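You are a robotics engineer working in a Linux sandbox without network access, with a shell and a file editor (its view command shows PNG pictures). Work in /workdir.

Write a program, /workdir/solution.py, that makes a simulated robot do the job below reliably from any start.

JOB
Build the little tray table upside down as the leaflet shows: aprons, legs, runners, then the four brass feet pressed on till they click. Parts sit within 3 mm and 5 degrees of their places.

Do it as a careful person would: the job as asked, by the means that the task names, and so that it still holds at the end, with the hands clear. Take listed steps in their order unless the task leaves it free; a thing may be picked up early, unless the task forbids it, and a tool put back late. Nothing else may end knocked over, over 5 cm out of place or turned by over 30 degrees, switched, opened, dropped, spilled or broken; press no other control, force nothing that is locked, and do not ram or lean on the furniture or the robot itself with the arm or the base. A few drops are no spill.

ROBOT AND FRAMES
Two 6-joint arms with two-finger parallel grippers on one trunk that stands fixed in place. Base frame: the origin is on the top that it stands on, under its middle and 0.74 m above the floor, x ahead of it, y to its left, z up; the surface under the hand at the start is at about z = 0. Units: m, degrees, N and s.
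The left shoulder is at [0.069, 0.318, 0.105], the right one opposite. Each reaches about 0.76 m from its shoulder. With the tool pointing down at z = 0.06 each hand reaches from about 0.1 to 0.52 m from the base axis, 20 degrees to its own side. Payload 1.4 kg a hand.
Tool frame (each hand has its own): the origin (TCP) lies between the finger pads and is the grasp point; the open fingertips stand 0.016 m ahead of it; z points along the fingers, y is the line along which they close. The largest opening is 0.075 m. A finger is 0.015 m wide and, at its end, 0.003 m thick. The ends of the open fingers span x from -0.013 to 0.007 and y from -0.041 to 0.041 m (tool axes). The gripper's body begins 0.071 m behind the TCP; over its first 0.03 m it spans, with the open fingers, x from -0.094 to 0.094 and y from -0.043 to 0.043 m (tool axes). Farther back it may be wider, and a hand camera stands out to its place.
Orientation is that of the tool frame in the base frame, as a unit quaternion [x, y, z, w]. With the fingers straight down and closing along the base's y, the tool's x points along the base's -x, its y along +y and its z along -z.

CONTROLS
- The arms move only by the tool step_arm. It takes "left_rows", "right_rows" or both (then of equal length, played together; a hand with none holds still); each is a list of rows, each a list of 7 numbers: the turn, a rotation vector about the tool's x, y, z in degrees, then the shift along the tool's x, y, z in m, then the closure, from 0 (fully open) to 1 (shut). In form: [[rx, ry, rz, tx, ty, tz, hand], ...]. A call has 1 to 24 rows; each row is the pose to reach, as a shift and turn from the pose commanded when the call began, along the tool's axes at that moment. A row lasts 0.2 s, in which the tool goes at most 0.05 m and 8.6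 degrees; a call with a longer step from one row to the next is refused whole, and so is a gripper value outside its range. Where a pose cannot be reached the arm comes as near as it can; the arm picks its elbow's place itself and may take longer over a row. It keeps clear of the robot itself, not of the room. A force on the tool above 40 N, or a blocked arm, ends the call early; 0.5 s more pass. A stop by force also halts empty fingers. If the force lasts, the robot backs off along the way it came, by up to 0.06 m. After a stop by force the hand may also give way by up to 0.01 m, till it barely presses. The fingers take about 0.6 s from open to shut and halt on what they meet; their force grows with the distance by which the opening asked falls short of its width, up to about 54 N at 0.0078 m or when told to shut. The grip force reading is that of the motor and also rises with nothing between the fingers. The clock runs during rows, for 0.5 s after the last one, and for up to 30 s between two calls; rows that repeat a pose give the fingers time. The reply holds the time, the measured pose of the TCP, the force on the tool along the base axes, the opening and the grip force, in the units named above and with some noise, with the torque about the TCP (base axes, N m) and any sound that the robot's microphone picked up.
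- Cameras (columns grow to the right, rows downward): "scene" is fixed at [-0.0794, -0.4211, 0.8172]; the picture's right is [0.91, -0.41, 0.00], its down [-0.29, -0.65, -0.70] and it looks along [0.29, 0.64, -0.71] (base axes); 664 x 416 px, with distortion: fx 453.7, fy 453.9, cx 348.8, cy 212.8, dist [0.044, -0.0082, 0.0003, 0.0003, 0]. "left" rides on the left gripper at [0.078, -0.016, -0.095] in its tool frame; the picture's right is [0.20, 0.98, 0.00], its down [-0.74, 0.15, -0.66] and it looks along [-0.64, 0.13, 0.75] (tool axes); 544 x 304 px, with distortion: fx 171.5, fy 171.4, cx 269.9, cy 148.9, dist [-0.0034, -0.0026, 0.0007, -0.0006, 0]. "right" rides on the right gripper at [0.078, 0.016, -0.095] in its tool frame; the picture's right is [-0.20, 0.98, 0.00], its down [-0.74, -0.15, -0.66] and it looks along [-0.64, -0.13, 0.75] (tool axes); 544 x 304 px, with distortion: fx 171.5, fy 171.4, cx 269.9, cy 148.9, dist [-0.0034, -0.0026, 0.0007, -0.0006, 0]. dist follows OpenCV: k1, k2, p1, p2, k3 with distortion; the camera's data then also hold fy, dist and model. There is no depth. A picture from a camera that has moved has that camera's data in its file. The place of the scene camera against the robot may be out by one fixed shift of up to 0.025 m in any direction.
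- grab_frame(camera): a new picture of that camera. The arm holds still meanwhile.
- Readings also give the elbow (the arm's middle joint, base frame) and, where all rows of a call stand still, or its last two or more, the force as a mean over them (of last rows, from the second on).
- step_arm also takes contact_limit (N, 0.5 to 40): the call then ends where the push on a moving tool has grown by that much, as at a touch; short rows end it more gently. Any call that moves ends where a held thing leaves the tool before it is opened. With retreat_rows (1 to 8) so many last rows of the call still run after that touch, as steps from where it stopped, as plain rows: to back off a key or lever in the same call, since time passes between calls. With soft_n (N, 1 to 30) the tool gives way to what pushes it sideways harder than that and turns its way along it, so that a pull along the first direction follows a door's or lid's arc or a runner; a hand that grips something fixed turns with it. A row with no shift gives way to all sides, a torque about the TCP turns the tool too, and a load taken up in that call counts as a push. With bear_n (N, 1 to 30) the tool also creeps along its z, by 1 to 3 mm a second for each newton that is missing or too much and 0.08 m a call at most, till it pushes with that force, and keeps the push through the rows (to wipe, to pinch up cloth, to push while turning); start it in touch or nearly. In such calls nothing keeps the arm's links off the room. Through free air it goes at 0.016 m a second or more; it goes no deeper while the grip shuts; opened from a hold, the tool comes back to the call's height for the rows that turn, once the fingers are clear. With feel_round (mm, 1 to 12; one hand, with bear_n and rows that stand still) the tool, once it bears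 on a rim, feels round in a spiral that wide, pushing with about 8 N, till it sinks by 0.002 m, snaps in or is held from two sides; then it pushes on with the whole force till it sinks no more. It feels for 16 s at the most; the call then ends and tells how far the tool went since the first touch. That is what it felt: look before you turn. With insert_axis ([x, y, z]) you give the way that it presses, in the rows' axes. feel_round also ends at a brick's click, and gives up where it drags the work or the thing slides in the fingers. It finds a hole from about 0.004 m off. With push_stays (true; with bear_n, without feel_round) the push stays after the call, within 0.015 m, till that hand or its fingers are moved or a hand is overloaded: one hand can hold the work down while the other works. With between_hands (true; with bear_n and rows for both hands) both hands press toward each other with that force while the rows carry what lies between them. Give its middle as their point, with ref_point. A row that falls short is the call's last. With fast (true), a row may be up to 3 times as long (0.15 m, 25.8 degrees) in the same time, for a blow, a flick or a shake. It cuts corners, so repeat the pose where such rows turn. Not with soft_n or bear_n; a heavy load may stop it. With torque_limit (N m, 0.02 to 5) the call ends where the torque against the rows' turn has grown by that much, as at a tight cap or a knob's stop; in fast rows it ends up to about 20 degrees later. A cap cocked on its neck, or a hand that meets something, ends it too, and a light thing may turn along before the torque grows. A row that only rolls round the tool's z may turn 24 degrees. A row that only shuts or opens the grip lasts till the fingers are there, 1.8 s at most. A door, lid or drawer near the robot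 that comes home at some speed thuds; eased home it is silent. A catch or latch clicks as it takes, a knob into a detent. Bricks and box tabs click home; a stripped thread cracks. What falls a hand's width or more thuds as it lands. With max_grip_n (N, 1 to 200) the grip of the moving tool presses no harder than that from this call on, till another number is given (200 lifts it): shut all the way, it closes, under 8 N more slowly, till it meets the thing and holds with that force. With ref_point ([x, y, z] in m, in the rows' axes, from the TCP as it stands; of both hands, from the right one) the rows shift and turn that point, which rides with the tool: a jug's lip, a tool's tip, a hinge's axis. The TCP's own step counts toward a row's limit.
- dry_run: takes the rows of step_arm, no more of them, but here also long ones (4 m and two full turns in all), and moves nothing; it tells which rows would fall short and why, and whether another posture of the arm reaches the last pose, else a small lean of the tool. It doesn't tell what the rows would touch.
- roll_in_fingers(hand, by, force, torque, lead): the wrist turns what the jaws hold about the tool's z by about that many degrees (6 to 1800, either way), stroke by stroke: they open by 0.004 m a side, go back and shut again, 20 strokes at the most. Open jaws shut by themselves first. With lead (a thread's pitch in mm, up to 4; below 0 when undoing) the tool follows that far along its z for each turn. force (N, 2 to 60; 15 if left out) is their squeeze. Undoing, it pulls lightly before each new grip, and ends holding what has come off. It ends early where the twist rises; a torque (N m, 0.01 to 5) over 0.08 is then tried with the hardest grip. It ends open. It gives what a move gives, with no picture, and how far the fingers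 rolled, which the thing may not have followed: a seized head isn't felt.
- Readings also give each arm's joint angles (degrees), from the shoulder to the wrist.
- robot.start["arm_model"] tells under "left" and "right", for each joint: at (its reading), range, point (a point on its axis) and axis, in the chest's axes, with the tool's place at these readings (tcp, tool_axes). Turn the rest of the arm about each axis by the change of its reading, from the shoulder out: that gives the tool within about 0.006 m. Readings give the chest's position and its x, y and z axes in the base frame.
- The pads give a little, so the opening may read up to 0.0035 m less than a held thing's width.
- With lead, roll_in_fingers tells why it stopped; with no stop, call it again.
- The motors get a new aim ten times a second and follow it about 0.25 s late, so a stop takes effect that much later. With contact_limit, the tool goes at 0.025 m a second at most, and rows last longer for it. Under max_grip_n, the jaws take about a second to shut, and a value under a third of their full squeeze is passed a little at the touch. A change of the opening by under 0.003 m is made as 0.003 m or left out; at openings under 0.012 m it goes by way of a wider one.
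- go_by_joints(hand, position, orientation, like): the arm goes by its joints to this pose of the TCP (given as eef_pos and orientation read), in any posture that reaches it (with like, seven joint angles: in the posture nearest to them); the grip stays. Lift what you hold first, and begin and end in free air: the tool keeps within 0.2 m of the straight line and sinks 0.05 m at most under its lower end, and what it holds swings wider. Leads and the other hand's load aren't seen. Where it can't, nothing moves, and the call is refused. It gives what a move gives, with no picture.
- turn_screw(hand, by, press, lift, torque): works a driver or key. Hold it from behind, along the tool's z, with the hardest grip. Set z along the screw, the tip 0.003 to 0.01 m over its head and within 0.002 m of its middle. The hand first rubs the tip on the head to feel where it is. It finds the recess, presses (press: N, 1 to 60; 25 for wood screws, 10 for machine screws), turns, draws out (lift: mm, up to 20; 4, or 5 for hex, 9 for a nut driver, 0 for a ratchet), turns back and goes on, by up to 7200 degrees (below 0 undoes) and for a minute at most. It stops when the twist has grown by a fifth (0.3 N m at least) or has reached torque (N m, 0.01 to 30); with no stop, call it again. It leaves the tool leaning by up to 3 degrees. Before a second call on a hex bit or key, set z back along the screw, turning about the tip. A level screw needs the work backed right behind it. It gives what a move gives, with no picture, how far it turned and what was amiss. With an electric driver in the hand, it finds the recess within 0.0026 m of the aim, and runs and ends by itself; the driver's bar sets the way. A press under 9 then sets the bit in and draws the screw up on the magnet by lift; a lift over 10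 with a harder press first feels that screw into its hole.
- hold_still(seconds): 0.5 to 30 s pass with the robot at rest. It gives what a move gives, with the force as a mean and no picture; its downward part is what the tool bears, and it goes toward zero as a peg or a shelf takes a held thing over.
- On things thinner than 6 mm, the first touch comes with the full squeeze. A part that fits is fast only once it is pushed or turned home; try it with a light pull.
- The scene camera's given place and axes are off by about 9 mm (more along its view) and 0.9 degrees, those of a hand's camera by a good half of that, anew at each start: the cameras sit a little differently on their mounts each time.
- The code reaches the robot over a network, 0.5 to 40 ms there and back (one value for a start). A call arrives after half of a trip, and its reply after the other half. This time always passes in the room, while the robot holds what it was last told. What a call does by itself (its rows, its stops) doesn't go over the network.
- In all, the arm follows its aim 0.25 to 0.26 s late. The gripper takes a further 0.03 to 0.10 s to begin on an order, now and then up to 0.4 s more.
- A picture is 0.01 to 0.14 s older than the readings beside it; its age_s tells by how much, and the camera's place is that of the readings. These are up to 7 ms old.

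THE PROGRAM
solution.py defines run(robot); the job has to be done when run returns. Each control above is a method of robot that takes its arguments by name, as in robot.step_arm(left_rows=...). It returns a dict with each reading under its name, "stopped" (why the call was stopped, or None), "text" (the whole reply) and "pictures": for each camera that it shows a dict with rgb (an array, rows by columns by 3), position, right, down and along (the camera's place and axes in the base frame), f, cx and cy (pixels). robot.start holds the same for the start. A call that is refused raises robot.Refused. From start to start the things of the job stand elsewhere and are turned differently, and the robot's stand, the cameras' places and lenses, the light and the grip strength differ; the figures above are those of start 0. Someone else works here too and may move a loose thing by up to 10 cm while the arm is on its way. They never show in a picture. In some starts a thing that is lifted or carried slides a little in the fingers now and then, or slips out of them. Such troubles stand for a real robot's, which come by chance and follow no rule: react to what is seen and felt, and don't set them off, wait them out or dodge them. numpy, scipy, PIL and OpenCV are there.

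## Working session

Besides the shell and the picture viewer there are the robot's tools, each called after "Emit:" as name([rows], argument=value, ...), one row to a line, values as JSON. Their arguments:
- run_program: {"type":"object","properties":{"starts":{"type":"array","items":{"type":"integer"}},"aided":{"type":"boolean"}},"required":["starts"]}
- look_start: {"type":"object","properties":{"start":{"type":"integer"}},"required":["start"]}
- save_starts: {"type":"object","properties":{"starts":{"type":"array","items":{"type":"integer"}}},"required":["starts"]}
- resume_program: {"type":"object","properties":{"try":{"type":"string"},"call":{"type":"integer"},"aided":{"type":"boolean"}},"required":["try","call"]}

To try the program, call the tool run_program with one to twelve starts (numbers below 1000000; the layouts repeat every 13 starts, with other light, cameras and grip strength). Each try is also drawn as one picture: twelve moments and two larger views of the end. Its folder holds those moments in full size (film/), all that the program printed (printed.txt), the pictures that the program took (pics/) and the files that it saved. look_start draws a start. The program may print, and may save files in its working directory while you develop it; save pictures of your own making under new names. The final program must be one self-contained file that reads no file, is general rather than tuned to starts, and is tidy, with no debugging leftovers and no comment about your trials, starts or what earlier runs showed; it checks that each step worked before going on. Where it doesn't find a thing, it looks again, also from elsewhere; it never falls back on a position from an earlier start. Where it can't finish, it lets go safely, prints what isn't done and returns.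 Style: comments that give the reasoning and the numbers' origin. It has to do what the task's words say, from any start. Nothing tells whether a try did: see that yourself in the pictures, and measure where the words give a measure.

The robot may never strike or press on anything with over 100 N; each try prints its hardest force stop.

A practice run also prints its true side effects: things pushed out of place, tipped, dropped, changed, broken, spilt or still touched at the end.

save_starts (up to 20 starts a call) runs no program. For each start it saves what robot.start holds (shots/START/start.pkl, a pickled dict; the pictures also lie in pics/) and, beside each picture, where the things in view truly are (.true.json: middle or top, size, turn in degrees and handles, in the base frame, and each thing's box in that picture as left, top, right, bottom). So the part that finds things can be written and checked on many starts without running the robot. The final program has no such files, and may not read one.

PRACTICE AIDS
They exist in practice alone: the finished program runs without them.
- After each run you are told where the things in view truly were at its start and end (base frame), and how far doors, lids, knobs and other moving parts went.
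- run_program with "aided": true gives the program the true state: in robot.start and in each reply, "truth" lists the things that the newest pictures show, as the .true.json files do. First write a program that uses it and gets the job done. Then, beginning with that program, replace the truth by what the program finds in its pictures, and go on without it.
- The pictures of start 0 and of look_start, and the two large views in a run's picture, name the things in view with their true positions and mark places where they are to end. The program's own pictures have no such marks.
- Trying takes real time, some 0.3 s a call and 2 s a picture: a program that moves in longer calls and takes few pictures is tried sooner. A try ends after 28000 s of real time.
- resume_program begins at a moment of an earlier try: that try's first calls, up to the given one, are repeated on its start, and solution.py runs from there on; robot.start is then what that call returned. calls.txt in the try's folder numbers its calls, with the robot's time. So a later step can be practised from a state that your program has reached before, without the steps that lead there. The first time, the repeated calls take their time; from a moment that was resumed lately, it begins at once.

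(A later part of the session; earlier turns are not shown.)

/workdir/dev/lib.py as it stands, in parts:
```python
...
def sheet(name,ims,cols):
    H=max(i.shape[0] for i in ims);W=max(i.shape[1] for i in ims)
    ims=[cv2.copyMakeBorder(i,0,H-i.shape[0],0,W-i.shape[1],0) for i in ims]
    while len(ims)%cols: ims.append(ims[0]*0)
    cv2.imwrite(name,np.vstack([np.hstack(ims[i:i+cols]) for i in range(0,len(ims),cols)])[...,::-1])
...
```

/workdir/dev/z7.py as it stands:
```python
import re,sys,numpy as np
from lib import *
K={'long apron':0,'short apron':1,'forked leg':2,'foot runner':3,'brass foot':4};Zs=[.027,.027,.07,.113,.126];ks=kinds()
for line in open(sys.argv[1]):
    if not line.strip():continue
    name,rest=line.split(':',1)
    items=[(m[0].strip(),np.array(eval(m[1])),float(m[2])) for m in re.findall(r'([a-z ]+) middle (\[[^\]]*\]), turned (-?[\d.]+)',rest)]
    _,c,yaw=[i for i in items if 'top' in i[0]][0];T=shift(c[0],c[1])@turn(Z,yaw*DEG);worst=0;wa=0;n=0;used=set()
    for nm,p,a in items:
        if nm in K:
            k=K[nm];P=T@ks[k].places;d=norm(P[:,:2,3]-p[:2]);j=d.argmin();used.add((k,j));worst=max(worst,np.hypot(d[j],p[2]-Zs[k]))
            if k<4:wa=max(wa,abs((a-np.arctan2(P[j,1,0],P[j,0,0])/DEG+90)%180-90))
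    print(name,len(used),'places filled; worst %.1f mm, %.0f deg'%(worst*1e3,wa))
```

View /workdir/runs/030_start124/film.png

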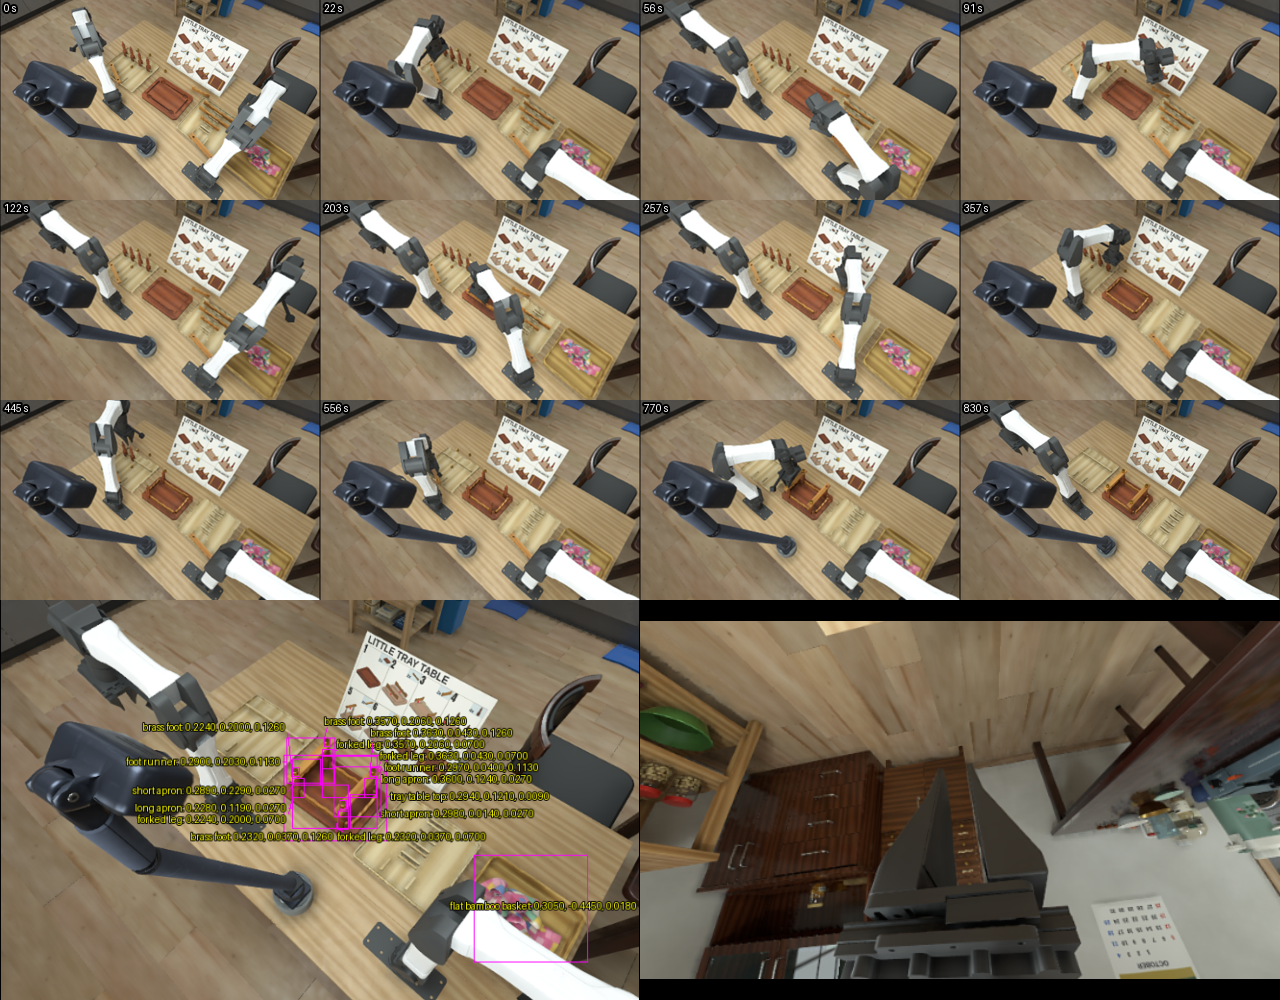

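Emit:
run_program(starts=[116,117,118,119,121,122])

```text
start 116: the program ran to its end; ended at 2208 s after 1042 calls; force stops 0; side effects: none; picture: runs/031_start116/film.png
truly, at the start (base frame, m): tray table top middle [0.295, 0.23, 0.009], turned -90.0 degrees; long apron middle [0.361, -0.074, 0.021], turned -87.0 degrees; short apron middle [0.271, -0.079, 0.021], turned -87.0 degrees; foot runner middle [0.202, 0.423, 0.019], turned 161.0 degrees; long apron middle [0.406, -0.072, 0.021], turned -87.0 degrees; short apron middle [0.316, -0.077, 0.021], turned -87.0 degrees; foot runner middle [0.175, -0.007, 0.019], turned 135.0 degrees; forked leg middle [0.375, 0.65, 0.064], turned -90.0 degrees; forked leg middle [0.375, 0.58, 0.064], turned -90.0 degrees; forked leg middle [0.375, 0.51, 0.064], turned -90.0 degrees; forked leg middle [0.375, 0.44, 0.064], turned -90.0 degrees; brass foot middle [0.173, 0.707, 0.007], turned -51.0 degrees; brass foot middle [0.462, 0.537, 0.007], turned -81.0 degrees; brass foot middle [0.2, 0.536, 0.012], turned -158.0 degrees; brass foot middle [0.331, 0.529, 0.012], turned -19.0 degrees; patchwork cloth middle [0.329, -0.333, 0.024], its own corners [[0.332, -0.345, 0.006], [0.3, -0.449, 0.006], [0.359, -0.296, 0.031], [0.298, -0.28, 0.014]], 15% lying open
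truly, at the end (base frame, m): tray table top middle [0.295, 0.23, 0.009], turned -90.0 degrees; long apron middle [0.361, 0.23, 0.027], turned -90.0 degrees; short apron middle [0.295, 0.122, 0.027], turned 0.0 degrees; foot runner middle [0.295, 0.148, 0.113], turned -180.0 degrees; long apron middle [0.229, 0.23, 0.027], turned -90.0 degrees; short apron middle [0.295, 0.338, 0.027], turned 0.0 degrees; foot runner middle [0.295, 0.312, 0.113], turned 180.0 degrees; forked leg middle [0.229, 0.312, 0.07], turned 90.0 degrees; forked leg middle [0.362, 0.148, 0.07], turned 90.0 degrees; forked leg middle [0.229, 0.148, 0.07], turned -91.0 degrees; forked leg middle [0.361, 0.312, 0.07], turned 90.0 degrees; brass foot middle [0.229, 0.148, 0.126], turned 164.0 degrees; brass foot middle [0.229, 0.312, 0.126], turned -112.0 degrees; brass foot middle [0.362, 0.148, 0.126], turned -157.0 degrees; brass foot middle [0.361, 0.312, 0.126], turned -154.0 degrees; leg tray middle [0.31, 0.545, 0.012], turned -90.0 degrees
left hand, long apron: pick
left hand, long apron: insert
left hand, long apron: pick
left hand, long apron: insert
left hand, short apron: pick
left hand, short apron: insert
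left hand, short apron: pick
left hand, short apron: insert
left hand, leg: pick
left hand, leg: insert
left hand, leg: pick
left hand, leg: insert
left hand, leg: pick
left hand, leg: insert
left hand, leg: pick
left hand, leg: insert
left hand, runner: pick
left hand, runner: insert
left hand, runner: pick
left hand, runner: insert
left hand, foot: pick
left hand, foot: insert
left hand, foot: pick
left hand, foot: insert
left hand, foot: pick
Setback: the fingers missed a foot
left hand, foot: pick
left hand, foot: put down
right hand, foot: pick
right hand, foot: put down
right hand, foot: pick
right hand, foot: put down
right hand, foot: pick
right hand, foot: put down
left hand, foot: pick
left hand, foot: insert
left hand, foot: pick
left hand, foot: insert
The table is built.

start 117: the program ran to its end; ended at 1013 s after 544 calls; force stops 0; side effects: none; picture: runs/031_start117/film.png
truly, at the start (base frame, m): tray table top middle [0.295, 0.228, 0.009], turned -95.0 degrees; long apron middle [0.36, -0.065, 0.021], turned -90.0 degrees; short apron middle [0.458, -0.07, 0.016], turned 81.0 degrees; foot runner middle [0.208, 0.591, 0.019], turned 93.0 degrees; long apron middle [0.405, -0.065, 0.021], turned -90.0 degrees; short apron middle [0.315, -0.065, 0.021], turned -90.0 degrees; foot runner middle [0.214, -0.099, 0.019], turned 106.0 degrees; forked leg middle [0.375, 0.65, 0.064], turned -90.0 degrees; forked leg middle [0.375, 0.58, 0.064], turned -90.0 degrees; forked leg middle [0.375, 0.51, 0.064], turned -90.0 degrees; forked leg middle [0.375, 0.44, 0.064], turned -90.0 degrees; brass foot middle [0.258, 0.63, 0.012], turned -22.0 degrees; brass foot middle [0.325, 0.559, 0.012], turned 100.0 degrees; brass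 foot middle [0.202, 0.42, 0.012], turned 34.0 degrees; brass foot middle [0.32, 0.44, 0.012], turned -120.0 degrees; patchwork cloth middle [0.329, -0.333, 0.024], its own corners [[0.332, -0.345, 0.006], [0.3, -0.449, 0.006], [0.359, -0.296, 0.031], [0.298, -0.28, 0.014]], 15% lying open
truly, at the end (base frame, m): tray table top middle [0.295, 0.228, 0.009], turned -95.0 degrees; long apron middle [0.361, 0.223, 0.027], turned -95.0 degrees; short apron middle [0.286, 0.12, 0.027], turned -5.0 degrees; foot runner middle [0.288, 0.146, 0.113], turned -4.0 degrees; long apron middle [0.229, 0.233, 0.027], turned -95.0 degrees; short apron middle [0.304, 0.336, 0.027], turned -4.0 degrees; foot runner middle [0.301, 0.31, 0.113], turned 176.0 degrees; forked leg middle [0.236, 0.314, 0.07], turned 86.0 degrees; forked leg middle [0.223, 0.152, 0.07], turned -95.0 degrees; forked leg middle [0.367, 0.304, 0.07], turned 85.0 degrees; forked leg middle [0.354, 0.141, 0.07], turned 85.0 degrees; brass foot middle [0.354, 0.141, 0.126], turned -125.0 degrees; brass foot middle [0.223, 0.152, 0.126], turned -35.0 degrees; brass foot middle [0.367, 0.304, 0.126], turned -166.0 degrees; brass foot middle [0.236, 0.314, 0.126], turned -49.0 degrees; leg tray middle [0.31, 0.545, 0.012], turned -90.0 degrees
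left hand, long apron: pick
left hand, long apron: insert
left hand, long apron: pick
left hand, long apron: insert
right hand, short apron: pick
right hand, short apron: insert
left hand, short apron: pick
left hand, short apron: insert
left hand, leg: pick
left hand, leg: insert
left hand, leg: pick
left hand, leg: insert
left hand, leg: pick
left hand, leg: insert
left hand, leg: pick
left hand, leg: insert
left hand, runner: pick
left hand, runner: insert
left hand, runner: pick
left hand, runner: insert
left hand, foot: pick
left hand, foot: insert
left hand, foot: pick
Setback: a foot isn't where it was
left hand, foot: pick
left hand, foot: insert
left hand, foot: pick
left hand, foot: insert
left hand, foot: pick
left hand, foot: insert
The table is built.

start 118: the program ran to its end; ended at 844 s after 466 calls; force stops 0; side effects: none; picture: runs/031_start118/film.png
truly, at the start (base frame, m): tray table top middle [0.297, 0.127, 0.009], turned -95.0 degrees; long apron middle [0.367, -0.171, 0.021], turned -93.0 degrees; short apron middle [0.277, -0.166, 0.021], turned -93.0 degrees; foot runner middle [0.268, 0.491, 0.011], turned -89.0 degrees; long apron middle [0.412, -0.174, 0.021], turned -93.0 degrees; short apron middle [0.322, -0.168, 0.021], turned -93.0 degrees; foot runner middle [0.196, -0.12, 0.019], turned 81.0 degrees; forked leg middle [0.375, 0.55, 0.064], turned -90.0 degrees; forked leg middle [0.375, 0.48, 0.064], turned -90.0 degrees; forked leg middle [0.375, 0.41, 0.064], turned -90.0 degrees; forked leg middle [0.375, 0.34, 0.064], turned -90.0 degrees; brass foot middle [0.301, 0.608, 0.007], turned 86.0 degrees; brass foot middle [0.165, 0.39, 0.007], turned -131.0 degrees; brass foot middle [0.34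, 0.448, 0.012], turned -93.0 degrees; patchwork cloth middle [0.329, -0.433, 0.024], its own corners [[0.332, -0.445, 0.006], [0.3, -0.549, 0.006], [0.359, -0.396, 0.031], [0.298, -0.38, 0.014]], 15% lying open; apron tray middle [0.317, -0.168, 0.008], turned -93.0 degrees
truly, at the end (base frame, m): tray table top middle [0.297, 0.127, 0.009], turned -95.0 degrees; long apron middle [0.363, 0.121, 0.027], turned -95.0 degrees; short apron middle [0.305, 0.235, 0.027], turned -5.0 degrees; foot runner middle [0.29, 0.045, 0.113], turned 175.0 degrees; long apron middle [0.231, 0.132, 0.027], turned -95.0 degrees; short apron middle [0.288, 0.02, 0.027], turned 176.0 degrees; foot runner middle [0.303, 0.209, 0.113], turned 176.0 degrees; forked leg middle [0.356, 0.04, 0.07], turned 85.0 degrees; forked leg middle [0.224, 0.051, 0.07], turned -95.0 degrees; forked leg middle [0.237, 0.215, 0.07], turned -95.0 degrees; forked leg middle [0.369, 0.203, 0.07], turned 85.0 degrees; brass foot middle [0.237, 0.215, 0.126], turned -9.0 degrees; brass foot middle [0.356, 0.04, 0.126], turned -121.0 degrees; brass foot middle [0.224, 0.051, 0.126], turned -38.0 degrees; brass foot middle [0.369, 0.203, 0.126], turned -20.0 degrees; flat bamboo basket middle [0.305, -0.445, 0.018], turned -90.0 degrees
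right hand, long apron: pick
right hand, long apron: insert
right hand, long apron: pick
right hand, long apron: insert
right hand, short apron: pick
right hand, short apron: insert
left hand, short apron: pick
left hand, short apron: insert
left hand, leg: pick
left hand, leg: insert
left hand, leg: pick
left hand, leg: insert
left hand, leg: pick
left hand, leg: insert
left hand, leg: pick
left hand, leg: insert
left hand, runner: pick
left hand, runner: insert
left hand, runner: pick
left hand, runner: insert
left hand, foot: pick
left hand, foot: insert
left hand, foot: pick
left hand, foot: insert
left hand, foot: pick
left hand, foot: insert
left hand, foot: pick
left hand, foot: insert
The table is built.

start 119: the program ran to its end; ended at 941 s after 491 calls; force stops 0; side effects: none; picture: runs/031_start119/film.png
truly, at the start (base frame, m): tray table top middle [0.315, -0.204, 0.009], turned -12.0 degrees; long apron middle [0.36, -0.465, 0.021], turned -90.0 degrees; short apron middle [0.27, -0.465, 0.021], turned -90.0 degrees; foot runner middle [0.163, 0.016, 0.017], turned 54.0 degrees; long apron middle [0.405, -0.465, 0.021], turned -90.0 degrees; short apron middle [0.475, -0.461, 0.016], turned -89.0 degrees; foot runner middle [0.163, -0.474, 0.017], turned 157.0 degrees; forked leg middle [0.367, 0.251, 0.064], turned -90.0 degrees; forked leg middle [0.367, 0.181, 0.064], turned -90.0 degrees; forked leg middle [0.368, 0.111, 0.064], turned -90.0 degrees; forked leg middle [0.368, 0.041, 0.064], turned -90.0 degrees; brass foot middle [0.404, 0.245, 0.012], turned 163.0 degrees; brass foot middle [0.328, 0.093, 0.012], turned -5.0 degrees; brass foot middle [0.313, 0.19, 0.012], turned -62.0 degrees; brass foot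 middle [0.464, 0.066, 0.007], turned 39.0 degrees; apron tray middle [0.31, -0.465, 0.008], turned -90.0 degrees
truly, at the end (base frame, m): tray table top middle [0.315, -0.204, 0.009], turned -12.0 degrees; long apron middle [0.328, -0.139, 0.027], turned -12.0 degrees; short apron middle [0.209, -0.183, 0.027], turned 78.0 degrees; foot runner middle [0.235, -0.188, 0.113], turned 79.0 degrees; long apron middle [0.302, -0.269, 0.027], turned -12.0 degrees; short apron middle [0.421, -0.226, 0.027], turned 78.0 degrees; foot runner middle [0.395, -0.22, 0.113], turned 78.0 degrees; forked leg middle [0.248, -0.123, 0.07], turned -11.0 degrees; forked leg middle [0.221, -0.252, 0.07], turned -11.0 degrees; forked leg middle [0.382, -0.285, 0.07], turned 168.0 degrees; forked leg middle [0.409, -0.156, 0.07], turned 169.0 degrees; brass foot middle [0.248, -0.123, 0.126], turned 60.0 degrees; brass foot middle [0.382, -0.285, 0.126], turned 89.0 degrees; brass foot middle [0.409, -0.156, 0.126], turned 16.0 degrees; brass foot middle [0.221, -0.252, 0.126], turned 88.0 degrees; apron tray middle [0.31, -0.465, 0.008], turned -90.0 degrees
right hand, long apron: pick
right hand, long apron: insert
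right hand, long apron: pick
right hand, long apron: insert
right hand, short apron: pick
right hand, short apron: insert
right hand, short apron: pick
right hand, short apron: insert
left hand, leg: pick
left hand, leg: insert
right hand, leg: pick
right hand, leg: insert
right hand, leg: pick
right hand, leg: insert
left hand, leg: pick
left hand, leg: put down
right hand, leg: pick
right hand, leg: insert
right hand, runner: pick
right hand, runner: insert
left hand, runner: pick
left hand, runner: insert
right hand, foot: pick
right hand, foot: insert
right hand, foot: pick
right hand, foot: insert
left hand, foot: pick
left hand, foot: insert
right hand, foot: pick
right hand, foot: insert
The table is built.

start 121: the program ran to its end; ended at 900 s after 489 calls; force stops 0; side effects: none; picture: runs/031_start121/film.png
truly, at the start (base frame, m): tray table top middle [0.276, -0.179, 0.009], turned -157.0 degrees; long apron middle [0.36, -0.465, 0.021], turned -90.0 degrees; short apron middle [0.27, -0.465, 0.021], turned -90.0 degrees; foot runner middle [0.218, 0.079, 0.019], turned -105.0 degrees; long apron middle [0.405, -0.465, 0.021], turned -90.0 degrees; short apron middle [0.456, -0.373, 0.016], turned 90.0 degrees; foot runner middle [0.196, -0.493, 0.019], turned -120.0 degrees; forked leg middle [0.382, 0.252, 0.064], turned -91.0 degrees; forked leg middle [0.381, 0.182, 0.064], turned -91.0 degrees; forked leg middle [0.38, 0.112, 0.064], turned -91.0 degrees; forked leg middle [0.38, 0.042, 0.064], turned -91.0 degrees; brass foot middle [0.456, 0.295, 0.007], turned -76.0 degrees; brass foot middle [0.31, 0.155, 0.012], turned -157.0 degrees; brass foot middle [0.329, 0.086, 0.012], turned -148.0 degrees; brass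 foot middle [0.277, 0.114, 0.012], turned 24.0 degrees; leg tray middle [0.316, 0.147, 0.012], turned -91.0 degrees
truly, at the end (base frame, m): tray table top middle [0.276, -0.179, 0.009], turned -157.0 degrees; long apron middle [0.25, -0.118, 0.027], turned 22.0 degrees; short apron middle [0.176, -0.221, 0.027], turned -68.0 degrees; foot runner middle [0.351, -0.148, 0.113], turned 112.0 degrees; long apron middle [0.3, -0.24, 0.027], turned 22.0 degrees; short apron middle [0.375, -0.138, 0.027], turned -68.0 degrees; foot runner middle [0.2, -0.21, 0.113], turned 113.0 degrees; forked leg middle [0.174, -0.149, 0.07], turned -157.0 degrees; forked leg middle [0.327, -0.086, 0.07], turned 22.0 degrees; forked leg middle [0.225, -0.271, 0.07], turned -157.0 degrees; forked leg middle [0.376, -0.209, 0.07], turned -158.0 degrees; brass foot middle [0.225, -0.271, 0.126], turned -84.0 degrees; brass foot middle [0.174, -0.149, 0.126], turned -135.0 degrees; brass foot middle [0.376, -0.209, 0.126], turned 175.0 degrees; brass foot middle [0.327, -0.086, 0.126], turned 1.0 degrees; apron tray middle [0.31, -0.465, 0.008], turned -90.0 degrees
right hand, long apron: pick
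right hand, long apron: insert
right hand, long apron: pick
right hand, long apron: insert
right hand, short apron: pick
right hand, short apron: insert
right hand, short apron: pick
right hand, short apron: insert
left hand, leg: pick
left hand, leg: insert
left hand, leg: pick
left hand, leg: insert
right hand, leg: pick
right hand, leg: insert
right hand, leg: pick
right hand, leg: insert
right hand, runner: pick
right hand, runner: insert
right hand, runner: pick
right hand, runner: insert
right hand, foot: pick
right hand, foot: insert
right hand, foot: pick
right hand, foot: insert
left hand, foot: pick
left hand, foot: insert
left hand, foot: pick
left hand, foot: put down
right hand, foot: pick
right hand, foot: insert
The table is built.

start 122: the program ran to its end; ended at 924 s after 512 calls; force stops 0; side effects: none; picture: runs/031_start122/film.png
truly, at the start (base frame, m): tray table top middle [0.295, 0.13, 0.009], turned -90.0 degrees; long apron middle [0.36, -0.165, 0.021], turned -90.0 degrees; short apron middle [0.27, -0.165, 0.021], turned -90.0 degrees; foot runner middle [0.222, 0.423, 0.017], turned 3.0 degrees; long apron middle [0.405, -0.165, 0.021], turned -90.0 degrees; short apron middle [0.315, -0.165, 0.021], turned -90.0 degrees; foot runner middle [0.171, -0.036, 0.018], turned 170.0 degrees; forked leg middle [0.375, 0.55, 0.064], turned -90.0 degrees; forked leg middle [0.375, 0.48, 0.064], turned -90.0 degrees; forked leg middle [0.375, 0.41, 0.064], turned -90.0 degrees; forked leg middle [0.375, 0.34, 0.064], turned -90.0 degrees; brass foot middle [0.45, 0.531, 0.007], turned -78.0 degrees; brass foot middle [0.474, 0.447, 0.007], turned 92.0 degrees; brass foot middle [0.28, 0.363, 0.012], turned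 137.0 degrees; brass foot middle [0.469, 0.374, 0.007], turned -176.0 degrees; patchwork cloth middle [0.329, -0.433, 0.024], its own corners [[0.332, -0.445, 0.006], [0.3, -0.549, 0.006], [0.359, -0.396, 0.031], [0.298, -0.38, 0.014]], 15% lying open
truly, at the end (base frame, m): tray table top middle [0.295, 0.13, 0.009], turned -90.0 degrees; long apron middle [0.361, 0.13, 0.027], turned -90.0 degrees; short apron middle [0.295, 0.022, 0.027], turned -180.0 degrees; foot runner middle [0.295, 0.048, 0.113], turned 0.0 degrees; long apron middle [0.229, 0.13, 0.027], turned -90.0 degrees; short apron middle [0.295, 0.238, 0.027], turned 0.0 degrees; foot runner middle [0.295, 0.212, 0.113], turned 0.0 degrees; forked leg middle [0.361, 0.048, 0.07], turned 90.0 degrees; forked leg middle [0.229, 0.212, 0.07], turned -90.0 degrees; forked leg middle [0.229, 0.048, 0.07], turned -90.0 degrees; forked leg middle [0.362, 0.212, 0.07], turned 90.0 degrees; brass foot middle [0.361, 0.048, 0.126], turned -78.0 degrees; brass foot middle [0.229, 0.212, 0.126], turned 106.0 degrees; brass foot middle [0.229, 0.048, 0.126], turned -118.0 degrees; brass foot middle [0.362, 0.212, 0.126], turned -176.0 degrees; flat bamboo basket middle [0.305, -0.445, 0.018], turned -90.0 degrees
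right hand, long apron: pick
right hand, long apron: insert
right hand, long apron: pick
right hand, long apron: insert
right hand, short apron: pick
right hand, short apron: insert
left hand, short apron: pick
left hand, short apron: insert
left hand, leg: pick
left hand, leg: insert
left hand, leg: pick
left hand, leg: insert
left hand, leg: pick
left hand, leg: insert
left hand, leg: pick
left hand, leg: insert
left hand, runner: pick
left hand, runner: put down
left hand, runner: pick
left hand, runner: insert
left hand, runner: pick
left hand, runner: insert
left hand, foot: pick
left hand, foot: insert
left hand, foot: pick
left hand, foot: insert
left hand, foot: pick
left hand, foot: insert
left hand, foot: pick
left hand, foot: insert
The table is built.
```

```bash
cd /workdir/dev; cat > e.tmp <<'EOF'
116: tray table top middle [0.295, 0.23, 0.009], turned -90.0 degrees; long apron middle [0.361, 0.23, 0.027], turned -90.0 degrees; short apron middle [0.295, 0.122, 0.027], turned 0.0 degrees; foot runner middle [0.295, 0.148, 0.113], turned -180.0 degrees; long apron middle [0.229, 0.23, 0.027], turned -90.0 degrees; short apron middle [0.295, 0.338, 0.027], turned 0.0 degrees; foot runner middle [0.295, 0.312, 0.113], turned 180.0 degrees; forked leg middle [0.229, 0.312, 0.07], turned 90.0 degrees; forked leg middle [0.362, 0.148, 0.07], turned 90.0 degrees; forked leg middle [0.229, 0.148, 0.07], turned -91.0 degrees; forked leg middle [0.361, 0.312, 0.07], turned 90.0 degrees; brass foot middle [0.229, 0.148, 0.126], turned 164.0 degrees; brass foot middle [0.229, 0.312, 0.126], turned -112.0 degrees; brass foot middle [0.362, 0.148, 0.126], turned -157.0 degrees; brass foot middle [0.361, 0.312, 0.126], turned -154.0 degrees
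117: tray table top middle [0.295, 0.228, 0.009], turned -95.0 degrees; long apron middle [0.361, 0.223, 0.027], turned -95.0 degrees; short apron middle [0.286, 0.12, 0.027], turned -5.0 degrees; foot runner middle [0.288, 0.146, 0.113], turned -4.0 degrees; long apron middle [0.229, 0.233, 0.027], turned -95.0 degrees; short apron middle [0.304, 0.336, 0.027], turned -4.0 degrees; foot runner middle [0.301, 0.31, 0.113], turned 176.0 degrees; forked leg middle [0.236, 0.314, 0.07], turned 86.0 degrees; forked leg middle [0.223, 0.152, 0.07], turned -95.0 degrees; forked leg middle [0.367, 0.304, 0.07], turned 85.0 degrees; forked leg middle [0.354, 0.141, 0.07], turned 85.0 degrees; brass foot middle [0.354, 0.141, 0.126], turned -125.0 degrees; brass foot middle [0.223, 0.152, 0.126], turned -35.0 degrees; brass foot middle [0.367, 0.304, 0.126], turned -166.0 degrees; brass foot middle [0.236, 0.314, 0.126], turned -49.0 degrees
118: tray table top middle [0.297, 0.127, 0.009], turned -95.0 degrees; long apron middle [0.363, 0.121, 0.027], turned -95.0 degrees; short apron middle [0.305, 0.235, 0.027], turned -5.0 degrees; foot runner middle [0.29, 0.045, 0.113], turned 175.0 degrees; long apron middle [0.231, 0.132, 0.027], turned -95.0 degrees; short apron middle [0.288, 0.02, 0.027], turned 176.0 degrees; foot runner middle [0.303, 0.209, 0.113], turned 176.0 degrees; forked leg middle [0.356, 0.04, 0.07], turned 85.0 degrees; forked leg middle [0.224, 0.051, 0.07], turned -95.0 degrees; forked leg middle [0.237, 0.215, 0.07], turned -95.0 degrees; forked leg middle [0.369, 0.203, 0.07], turned 85.0 degrees; brass foot middle [0.237, 0.215, 0.126], turned -9.0 degrees; brass foot middle [0.356, 0.04, 0.126], turned -121.0 degrees; brass foot middle [0.224, 0.051,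 0.126], turned -38.0 degrees; brass foot middle [0.369, 0.203, 0.126], turned -20.0 degrees
119: tray table top middle [0.315, -0.204, 0.009], turned -12.0 degrees; long apron middle [0.328, -0.139, 0.027], turned -12.0 degrees; short apron middle [0.209, -0.183, 0.027], turned 78.0 degrees; foot runner middle [0.235, -0.188, 0.113], turned 79.0 degrees; long apron middle [0.302, -0.269, 0.027], turned -12.0 degrees; short apron middle [0.421, -0.226, 0.027], turned 78.0 degrees; foot runner middle [0.395, -0.22, 0.113], turned 78.0 degrees; forked leg middle [0.248, -0.123, 0.07], turned -11.0 degrees; forked leg middle [0.221, -0.252, 0.07], turned -11.0 degrees; forked leg middle [0.382, -0.285, 0.07], turned 168.0 degrees; forked leg middle [0.409, -0.156, 0.07], turned 169.0 degrees; brass foot middle [0.248, -0.123, 0.126], turned 60.0 degrees; brass foot middle [0.382, -0.285, 0.126], turned 89.0 degrees; brass foot middle [0.409, -0.156, 0.126], turned 16.0 degrees; brass foot middle [0.221, -0.252, 0.126], turned 88.0 degrees
121: tray table top middle [0.276, -0.179, 0.009], turned -157.0 degrees; long apron middle [0.25, -0.118, 0.027], turned 22.0 degrees; short apron middle [0.176, -0.221, 0.027], turned -68.0 degrees; foot runner middle [0.351, -0.148, 0.113], turned 112.0 degrees; long apron middle [0.3, -0.24, 0.027], turned 22.0 degrees; short apron middle [0.375, -0.138, 0.027], turned -68.0 degrees; foot runner middle [0.2, -0.21, 0.113], turned 113.0 degrees; forked leg middle [0.174, -0.149, 0.07], turned -157.0 degrees; forked leg middle [0.327, -0.086, 0.07], turned 22.0 degrees; forked leg middle [0.225, -0.271, 0.07], turned -157.0 degrees; forked leg middle [0.376, -0.209, 0.07], turned -158.0 degrees; brass foot middle [0.225, -0.271, 0.126],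 turned -84.0 degrees; brass foot middle [0.174, -0.149, 0.126], turned -135.0 degrees; brass foot middle [0.376, -0.209, 0.126], turned 175.0 degrees; brass foot middle [0.327, -0.086, 0.126], turned 1.0 degrees
122: tray table top middle [0.295, 0.13, 0.009], turned -90.0 degrees; long apron middle [0.361, 0.13, 0.027], turned -90.0 degrees; short apron middle [0.295, 0.022, 0.027], turned -180.0 degrees; foot runner middle [0.295, 0.048, 0.113], turned 0.0 degrees; long apron middle [0.229, 0.13, 0.027], turned -90.0 degrees; short apron middle [0.295, 0.238, 0.027], turned 0.0 degrees; foot runner middle [0.295, 0.212, 0.113], turned 0.0 degrees; forked leg middle [0.361, 0.048, 0.07], turned 90.0 degrees; forked leg middle [0.229, 0.212, 0.07], turned -90.0 degrees; forked leg middle [0.229, 0.048, 0.07], turned -90.0 degrees; forked leg middle [0.362, 0.212, 0.07], turned 90.0 degrees; brass foot middle [0.361, 0.048, 0.126], turned -78.0 degrees; brass foot middle [0.229, 0.212, 0.126], turned 106.0 degrees; brass foot middle [0.229, 0.048, 0.126], turned -118.0 degrees; brass foot middle [0.362, 0.212, 0.126], turned -176.0 degrees
EOF
python3 z7.py e.tmp; cd ../runs/031_start116; awk '$1>=405 && $1<=480' calls.txt | awk '{printf "%s:%s:%s ", $1,$2,substr($4,1,4)}'; echo; ls pics/*.png | sed 's/pics\///' | sort -n | tr '\n' ' ' | cut -c1-6000
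```

```text
116 14 places filled; worst 1.0 mm, 1 deg
117 14 places filled; worst 1.5 mm, 1 deg
118 14 places filled; worst 1.5 mm, 1 deg
119 14 places filled; worst 1.5 mm, 1 deg
121 14 places filled; worst 1.8 mm, 1 deg
122 14 places filled; worst 1.0 mm, 0 deg
405:721.1:step 406:721.1:grab 407:725.0:step 408:725.0:grab 409:728.4:step 410:728.4:grab 411:731.7:step 412:734.3:step 413:734.3:grab 414:735.9:step 415:737.4:step 416:739.0:step 417:740.0:step 418:740.7:step 419:742.2:step 420:743.4:step 421:748.0:step 422:749.9:step 423:749.9:grab 424:752.0:step 425:755.7:step 426:755.7:grab 427:760.0:step 428:760.0:grab 429:763.4:step 430:763.4:grab 431:764.4:step 432:765.3:step 433:766.4:step 434:767.8:step 435:769.5:step 436:770.4:step 437:773.2:step 438:773.2:grab 439:775.4:step 440:775.4:grab 441:778.9:step 442:779.0:grab 443:780.9:step 444:780.9:grab 445:783.3:step 446:783.3:grab 447:786.5:step 448:786.5:grab 449:788.6:step 450:788.7:grab 451:791.8:step 452:791.8:grab 453:794.0:step 454:794.0:grab 455:796.1:step 456:796.9:step 457:799.0:step 458:799.0:grab 459:801.0:step 460:801.0:grab 461:804.5:step 462:804.5:grab 463:806.5:step 464:806.5:grab 465:808.7:step 466:808.7:grab 467:811.9:step 468:811.9:grab 469:814.0:step 470:814.0:grab 471:817.2:step 472:817.2:grab 473:819.4:step 474:819.4:grab 475:821.2:step 476:828.7:step 477:833.2:step 478:835.4:step 479:835.4:grab 480:840.0:step 
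000_left.png 000_right.png 000_scene.png 007_left.png 014_right.png 019_left.png 022_left.png 024_left.png 027_left.png 029_left.png 031_left.png 034_left.png 036_left.png 039_left.png 043_right.png 046_right.png 048_right.png 051_right.png 053_right.png 055_right.png 058_right.png 060_right.png 063_right.png 070_left.png 074_left.png 076_left.png 080_left.png 083_left.png 089_right.png 093_right.png 095_right.png 099_right.png 101_right.png 108_left.png 112_left.png 114_left.png 116_left.png 120_left.png 122_left.png 124_left.png 127_left.png 129_left.png 132_left.png 138_left.png 141_left.png 144_left.png 147_left.png 149_left.png 152_left.png 154_left.png 157_left.png 159_left.png 162_left.png 169_left.png 172_left.png 175_left.png 178_left.png 181_left.png 183_left.png 185_left.png 187_left.png 191_left.png 196_left.png 199_left.png 203_left.png 205_left.png 207_left.png 210_left.png 213_left.png 216_left.png 218_left.png 220_left.png 223_left.png 229_left.png 232_left.png 235_left.png 237_left.png 240_left.png 243_left.png 246_left.png 248_left.png 252_left.png 257_left.png 260_left.png 263_left.png 266_left.png 269_left.png 272_left.png 274_left.png 278_left.png 283_left.png 286_left.png 289_left.png 291_left.png 294_left.png 297_left.png 300_left.png 302_left.png 304_left.png 308_left.png 313_left.png 317_left.png 320_left.png 322_left.png 325_left.png 328_left.png 331_left.png 333_left.png 336_left.png 341_left.png 345_left.png 348_left.png 350_left.png 353_left.png 356_left.png 358_left.png 362_left.png 367_left.png 370_left.png 373_left.png 375_left.png 378_left.png 382_left.png 384_left.png 387_left.png 392_left.png 395_left.png 398_left.png 400_left.png 403_left.png 406_left.png 409_left.png 411_left.png 413_left.png 415_left.png 418_left.png 420_left.png 423_left.png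 426_left.png 429_left.png 432_left.png 441_left.png 444_left.png 446_left.png 450_left.png 452_left.png 454_left.png 456_left.png 459_left.png 469_left.png 473_left.png 475_left.png 477_left.png 485_left.png 487_left.png 489_left.png 491_left.png 493_left.png 495_left.png 497_left.png 499_left.png 501_left.png 506_right.png 508_right.png 510_right.png 512_right.png 514_right.png 516_right.png 518_right.png 520_right.png 522_right.png 527_left.png 530_left.png 533_left.png 535_left.png 538_left.png 543_right.png 545_right.png 548_right.png 550_right.png 554_right.png 558_left.png 560_left.png 562_left.png 564_left.png 569_left.png 572_left.png 574_left.png 576_left.png 579_left.png 582_left.png 592_left.png 594_left.png 596_left.png 598_left.png 600_left.png 602_left.png 604_left.png 606_left.png 608_left.png 612_right.png 614_right.png 616_right.png 618_right.png 620_right.png 622_right.png 624_right.png 626_right.png 628_right.png 634_left.png 637_left.png 639_left.png 642_left.png 644_left.png 649_right.png 653_right.png 655_right.png 658_right.png 660_right.png 666_left.png 668_left.png 670_left.png 673_left.png 679_right.png 682_right.png 684_right.png 686_right.png 689_right.png 691_right.png 702_left.png 704_left.png 706_left.png 708_left.png 710_left.png 712_left.png 714_left.png 716_left.png 718_left.png 722_right.png 724_right.png 726_right.png 728_right.png 730_right.png 732_right.png 734_right.png 736_right.png 738_right.png 744_left.png 746_left.png 749_left.png 751_left.png 754_left.png 759_right.png 761_right.png 764_right.png 766_right.png 769_right.png 775_left.png 777_left.png 779_left.png 781_left.png 787_right.png 790_right.png 792_right.png 794_right.png 797_right.png 801_right.png 811_left.png 813_left.png 815_left.png 817_left.png 819_left.png 821_left.png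 823_left.png 825_left.png 827_left.png 831_right.png 833_right.png 835_right.png 837_right.png 839_right.png 841_right.png 843_right.png 845_right.png 847_right.png 853_left.png 856_left.png 858_left.png 861_left.png 863_left.png 868_right.png 871_right.png 873_right.png 876_right.png 878_right.png 884_left.png 886_left.png 888_left.png 890_left.png 896_right.png 899_right.png 901_right.png 903_right.png 907_right.png 909_right.png 920_left.png 922_left.png 924_left.png 927_left.png 929_left.png 931_left.png 933_left.png 935_left.png 937_left.png 941_right.png 943_right.png 945_right.png 948_right.png 950_right.png 952_right.png 954_right.png 956_right.png 958_right.png 963_left.png 965_left.png 968_left.png 972_left.png 975_left.png 980_right.png 982_right.png 985_right.png 987_right.png 990_right.png 994_right.png 996_right.png 998_right.png 1001_right.png 1007_right.png 1009_right.png 1011_right.png 1013_right.png 1017_right.png 1020_right.png 1022_right.png 1025_right.png 1031_right.png 1033_right.png 1035_right.png 1037_right.png 1043_left.png 1046_left.png 1048_left.png 1050_left.png 1056_left.png 1059_left.png 1061_left.png 1064_left.png 1067_left.png 1069_left.png 1072_left.png 1082_left.png 1085_left.png 1087_left.png 1089_left.png 1092_left.png 1094_left.png 1096_left.png 1099_left.png 
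```

```bash
cd /workdir/dev; cat > z8.py <<'EOF'
from lib import *
d=sys.argv[1];ims=[]
for n in sys.argv[2:]:
    f,=glob.glob(f'/workdir/runs/{d}/pics/{n}_*.png');im=cv2.imread(f)[...,::-1].copy()
    cv2.putText(im,n,(3,16),0,.55,(0,0,0),3);cv2.putText(im,n,(3,16),0,.55,(255,255,0),1);ims.append(im)
sheet('/tmp/sheet.png',ims,3)
EOF
python3 z8.py 031_start116 441 444 446 450 452 454 456 459 469 473 475 477
```

```text
(no output)
```

View /tmp/sheet.png

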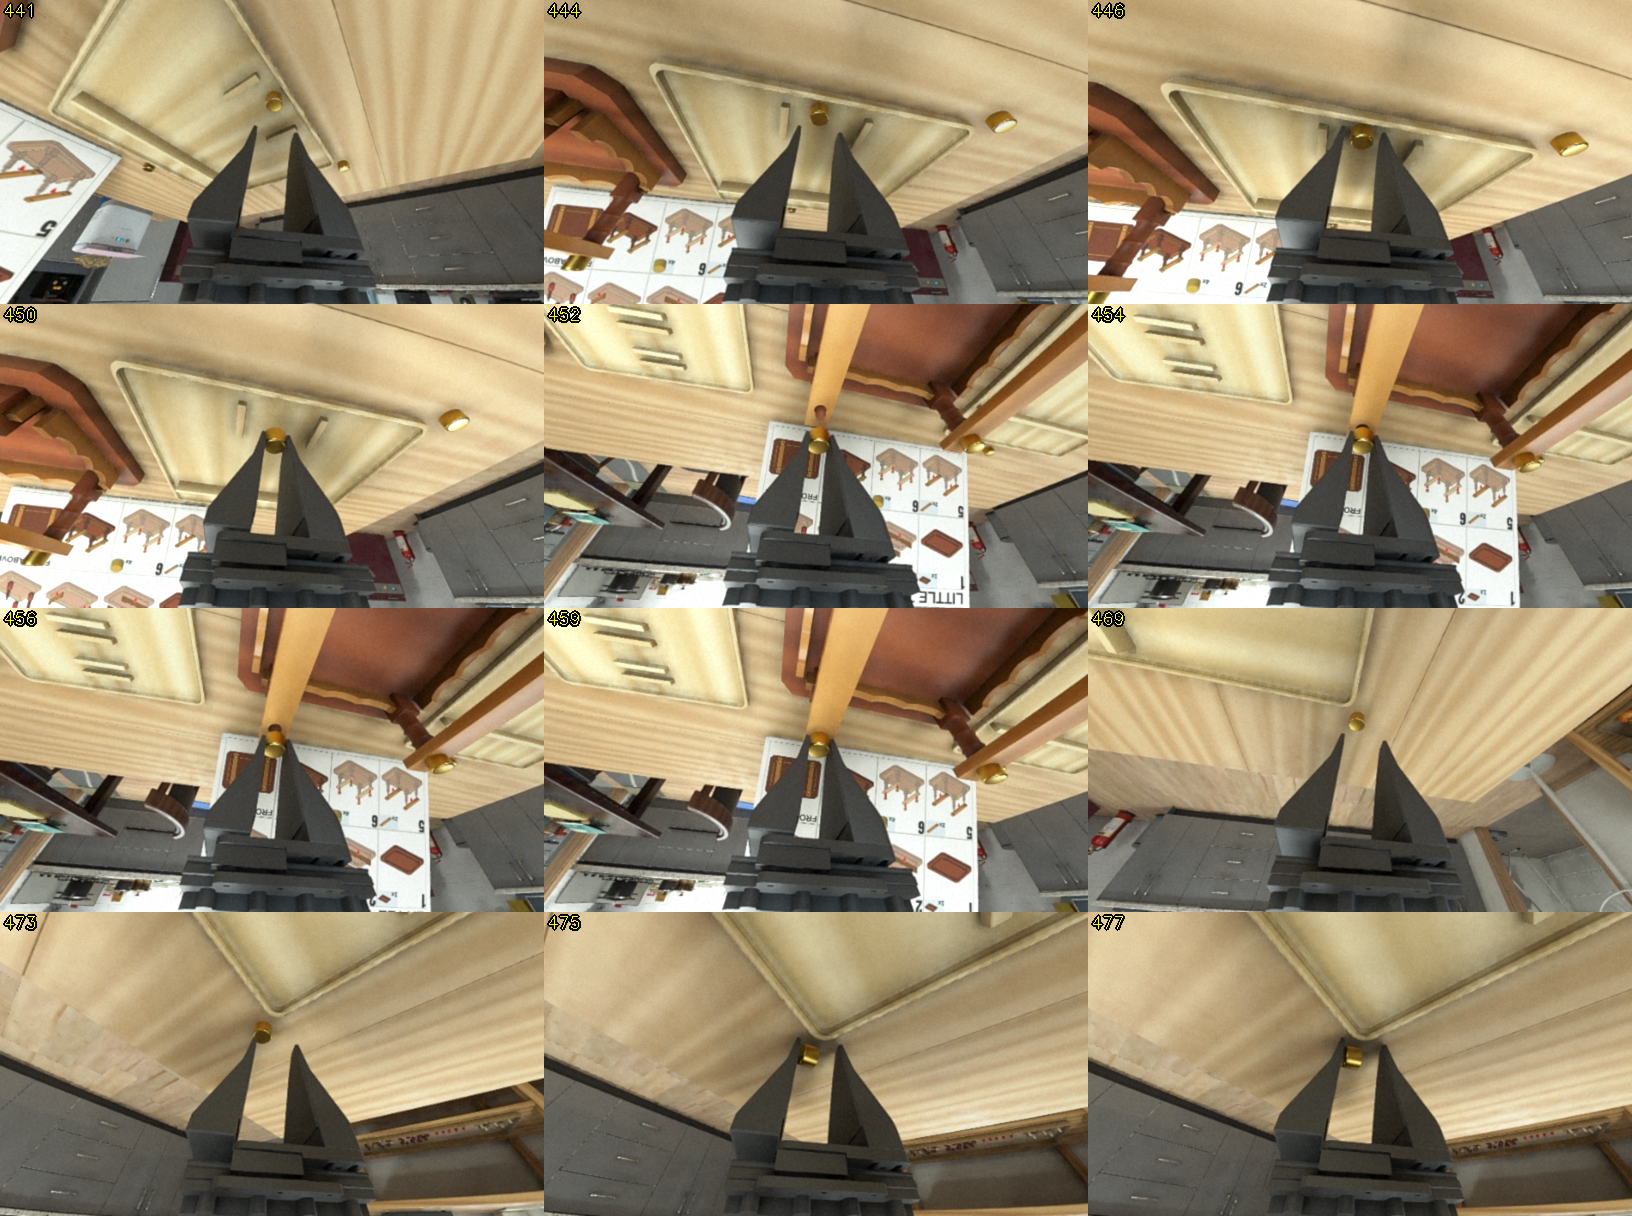

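```bash
cd /workdir; sed -n 140,249p src/d_filter.py; grep -n "def tint_cover" -A14 src/*.py; grep -n "SEARCHES = " -B14 -A16 src/f_finding.py
```

```text
    """The arms and the things, and how a picture corrects them."""

    # No picture is trusted beyond this: lenses and models have errors of their own.
    FLOOR = spread(0.03, 0.05)

    def __init__(self, arms):
        self.filter, self.arms, self.things = Filter(), arms, []
        for arm in arms:
            self.filter.join(arm, arm.prior())

    def add(self, shape, pose, cov, parent=None):
        thing = Thing(shape, pose, parent)
        self.filter.join(thing, cov)
        self.things.append(thing)
        return thing

    def remove(self, thing):
        self.filter.leave(thing)
        self.things.remove(thing)

    @contextlib.contextmanager
    def tentatively(self):
        """Whatever is added or believed in here is forgotten afterward."""
        items = [self, self.filter, *self.filter.owners]
        saved = [{name: copy.copy(value) for name, value in vars(item).items()
                  if isinstance(value, (list, np.ndarray))} for item in items]
        try:
            yield
        finally:
            for item, state in zip(items, saved):
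                vars(item).update(state)

    def attach(self, thing, parent, kept=np.eye(6), cov=0.0):
        """Hand a thing over to another parent.  Of its error there, kept stays and cov is added."""
        J = self.rows(thing, 1) + self.rows(parent, -1)
        J = kept @ adjoint(inv(thing.pose)) @ J
        thing.local, thing.parent = inv(parent.pose) @ thing.pose if parent else thing.pose, parent
        self.filter.recast(thing, J, cov)

    def rows(self, owner, sign):
        """The twist (base frame) that the filter's errors give to a thing or to an arm's tool."""
        if owner is None:
            return self.filter.rows()
        if isinstance(owner, Thing):
            return self.filter.rows((owner, sign * adjoint(owner.pose))) + self.rows(owner.parent, sign)
        columns = owner.camera(owner.q)[1]
        columns[:, owner.SEAT] = 0
        return self.filter.rows((owner, sign * columns))

    def begin(self, view):
        """Before a new view: the play is partly forgotten, the more so the farther the arm has moved."""
        arm, cov = view.arm, self.filter.cov
        kept = 0.8 * np.exp(-np.abs(view.q - arm.seen_at).max() / (10 * DEG))
        play = np.arange(arm.block.start, arm.block.stop)[arm.PLAY]
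        cov[play] *= kept
        cov[:, play] *= kept
        cov[play, play] += (1 - kept ** 2) * arm.PLAY_SIZE ** 2
        arm.errors[arm.PLAY] *= kept
        arm.seen_at = view.q

    def expect(self, view, thing):
        """The thing's pose in the camera's frame and its Jacobian over the filter's state."""
        arm = view.arm
        blocks = [(thing, np.eye(6))] if thing in self.things else []
        if thing.parent is arm:
            columns = np.zeros((6, len(arm.errors)))
            columns[:, arm.SEAT] = -adjoint(inv(thing.local))
            return inv(arm.mount()) @ thing.local, self.filter.rows(*blocks, (arm, columns))
        camera, columns = arm.camera(view.q)
        into = adjoint(inv(thing.pose))
        J = self.filter.rows(*blocks, (arm, -into @ columns)) + into @ self.rows(thing.parent, 1)
        return inv(camera) @ thing.pose, J

    def ground(self, poses):
        """The height at which things would stand there: on the bench, in a tray or on the top."""
        heights = np.zeros(poses.shape[:-2])
        for thing in self.things:
            if thing.shape.deck:
                within = (np.abs((inv(thing.pose) @ poses)[..., :2, 3]) < thing.shape.deck[:2]).all(-1)
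                heights = np.maximum(heights, within * thing.shape.deck[Z])
        return heights

    def hiders(self, view, thing):
        into = inv(view.arm.camera(view.q)[0])
        return Boxes([box for other in self.things if other is not thing for box in other.boxes(into)])

    def fit(self, view, thing, extra=0.0):
        """Fit without believing it yet; extra is the covariance of a move that the thing may have made."""
        expected, J = self.expect(view, thing)
        cov = J @ self.filter.cov @ J.T + self.FLOOR + extra
        fit = Fit(view, thing.looks, expected, cov, self.hiders(view, thing))
        fit.thing, fit.rows, fit.cov, fit.extra = thing, J, cov, extra
        return fit

    def believe(self, fit):
        if np.any(fit.extra):
            self.filter.loosen(fit.thing, fit.extra)
        self.filter.update(fit.rows, fit.cov, fit.change, fit.information)

    def observe(self, view, thing, move=None, quality=0.4, only_moves=False):
        """Fit the thing and believe the fit if it is good.  A move is assumed only if it fits clearly better."""
        fit = still = self.fit(view, thing)
        if move is not None and fit.merit < 0.85:
            moved = self.fit(view, thing, move)
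            if moved.merit > fit.merit + 0.1:
                fit = moved
        fit.good = fit.quality >= quality and fit.surprise < 6
        if fit.good and not (only_moves and fit is still):
            self.believe(fit)
        return fit
src/f_finding.py:49:def tint_cover(view, thing, others=()):
src/f_finding.py-50-    """The sum of the evidence over the thing's silhouette, and the number of those pixels."""
src/f_finding.py-51-    tint, counted = evidence(view, others, thing.shape, thing.fallen)
src/f_finding.py-52-    inside = silhouette(view, thing.boxes()) & counted
src/f_finding.py-53-    return np.array([tint[inside].sum(), inside.sum()])
src/f_finding.py-54-
src/f_finding.py-55-
src/f_finding.py-56-class Search:
src/f_finding.py-57-    """How a shape is looked for: the heights of the layers, its turns, and the doubt left about its pose."""
src/f_finding.py-58-
src/f_finding.py-59-    def __init__(self, heights, yaws, degrees, millimetres, least_share=0.35):
src/f_finding.py-60-        self.heights, self.yaws = heights, np.array(yaws) * DEG
src/f_finding.py-61-        self.cov, self.least_share = spread(degrees, millimetres), least_share
src/f_finding.py-62-
src/f_finding.py-63-
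53-    return np.array([tint[inside].sum(), inside.sum()])
54-
55-
56-class Search:
57-    """How a shape is looked for: the heights of the layers, its turns, and the doubt left about its pose."""
58-
59-    def __init__(self, heights, yaws, degrees, millimetres, least_share=0.35):
60-        self.heights, self.yaws = heights, np.array(yaws) * DEG
61-        self.cov, self.least_share = spread(degrees, millimetres), least_share
62-
63-
64-# All stands on the bench or in a tray, but a runner may lie askew on a tray's rim.
65-# Brass mirrors its surroundings, so only a small share of a foot shows its tint.
66-HALF_TURN = range(0, 180, 4)
67:SEARCHES = {
68-    TOP: Search((0.018,), HALF_TURN, (0, 0, 4), (12, 12, 0.1)),
69-    LEAFLET: Search((0.005,), range(-130, -49, 4), (0, 0, 3), (12, 12, 0.1), 0.1),
70-    BASKET: Search((0.02,), range(0, 90, 10), 1, 1),
71-    LEG_TRAY: Search((0.013,), range(-135, -44, 2), (0, 0, 0.7), (2, 2, 0.5), 0.1),
72-    APRON_TRAY: Search((0.013,), range(-135, -44, 2), (0, 0, 0.7), (2, 2, 0.5), 0.1),
73-    LONG_APRON: Search((0.022,), HALF_TURN, (0.3, 0.3, 2), (7, 5, 1)),
74-    SHORT_APRON: Search((0.022,), HALF_TURN, (0.3, 0.3, 3), (7, 5, 1)),
75-    RUNNER: Search((0.018,), HALF_TURN, (12, 3, 2), (6, 5, 7)),
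76-    LEG: Search((0.03, 0.06, 0.09), (0,), (0.3, 0.3, 12), (7, 7, 1)),
77-    FOOT: Search((0.012,), (0,), (0.5, 0.5, 0), (5, 5, 1), 0.08)}
78-KNOWN_TURN = spread((0.3, 0.3, 1.2), (4, 4, 2.5))
79-
80-
81-def ways_to_lie(turns):
82-    """These turns of a long part, also sloping and shifted along it, and how far such a start may be off."""
83-    along, slope = grid((0, -0.02, 0.02), np.array([0, -25, 25, -55, 55]) * DEG).T
```

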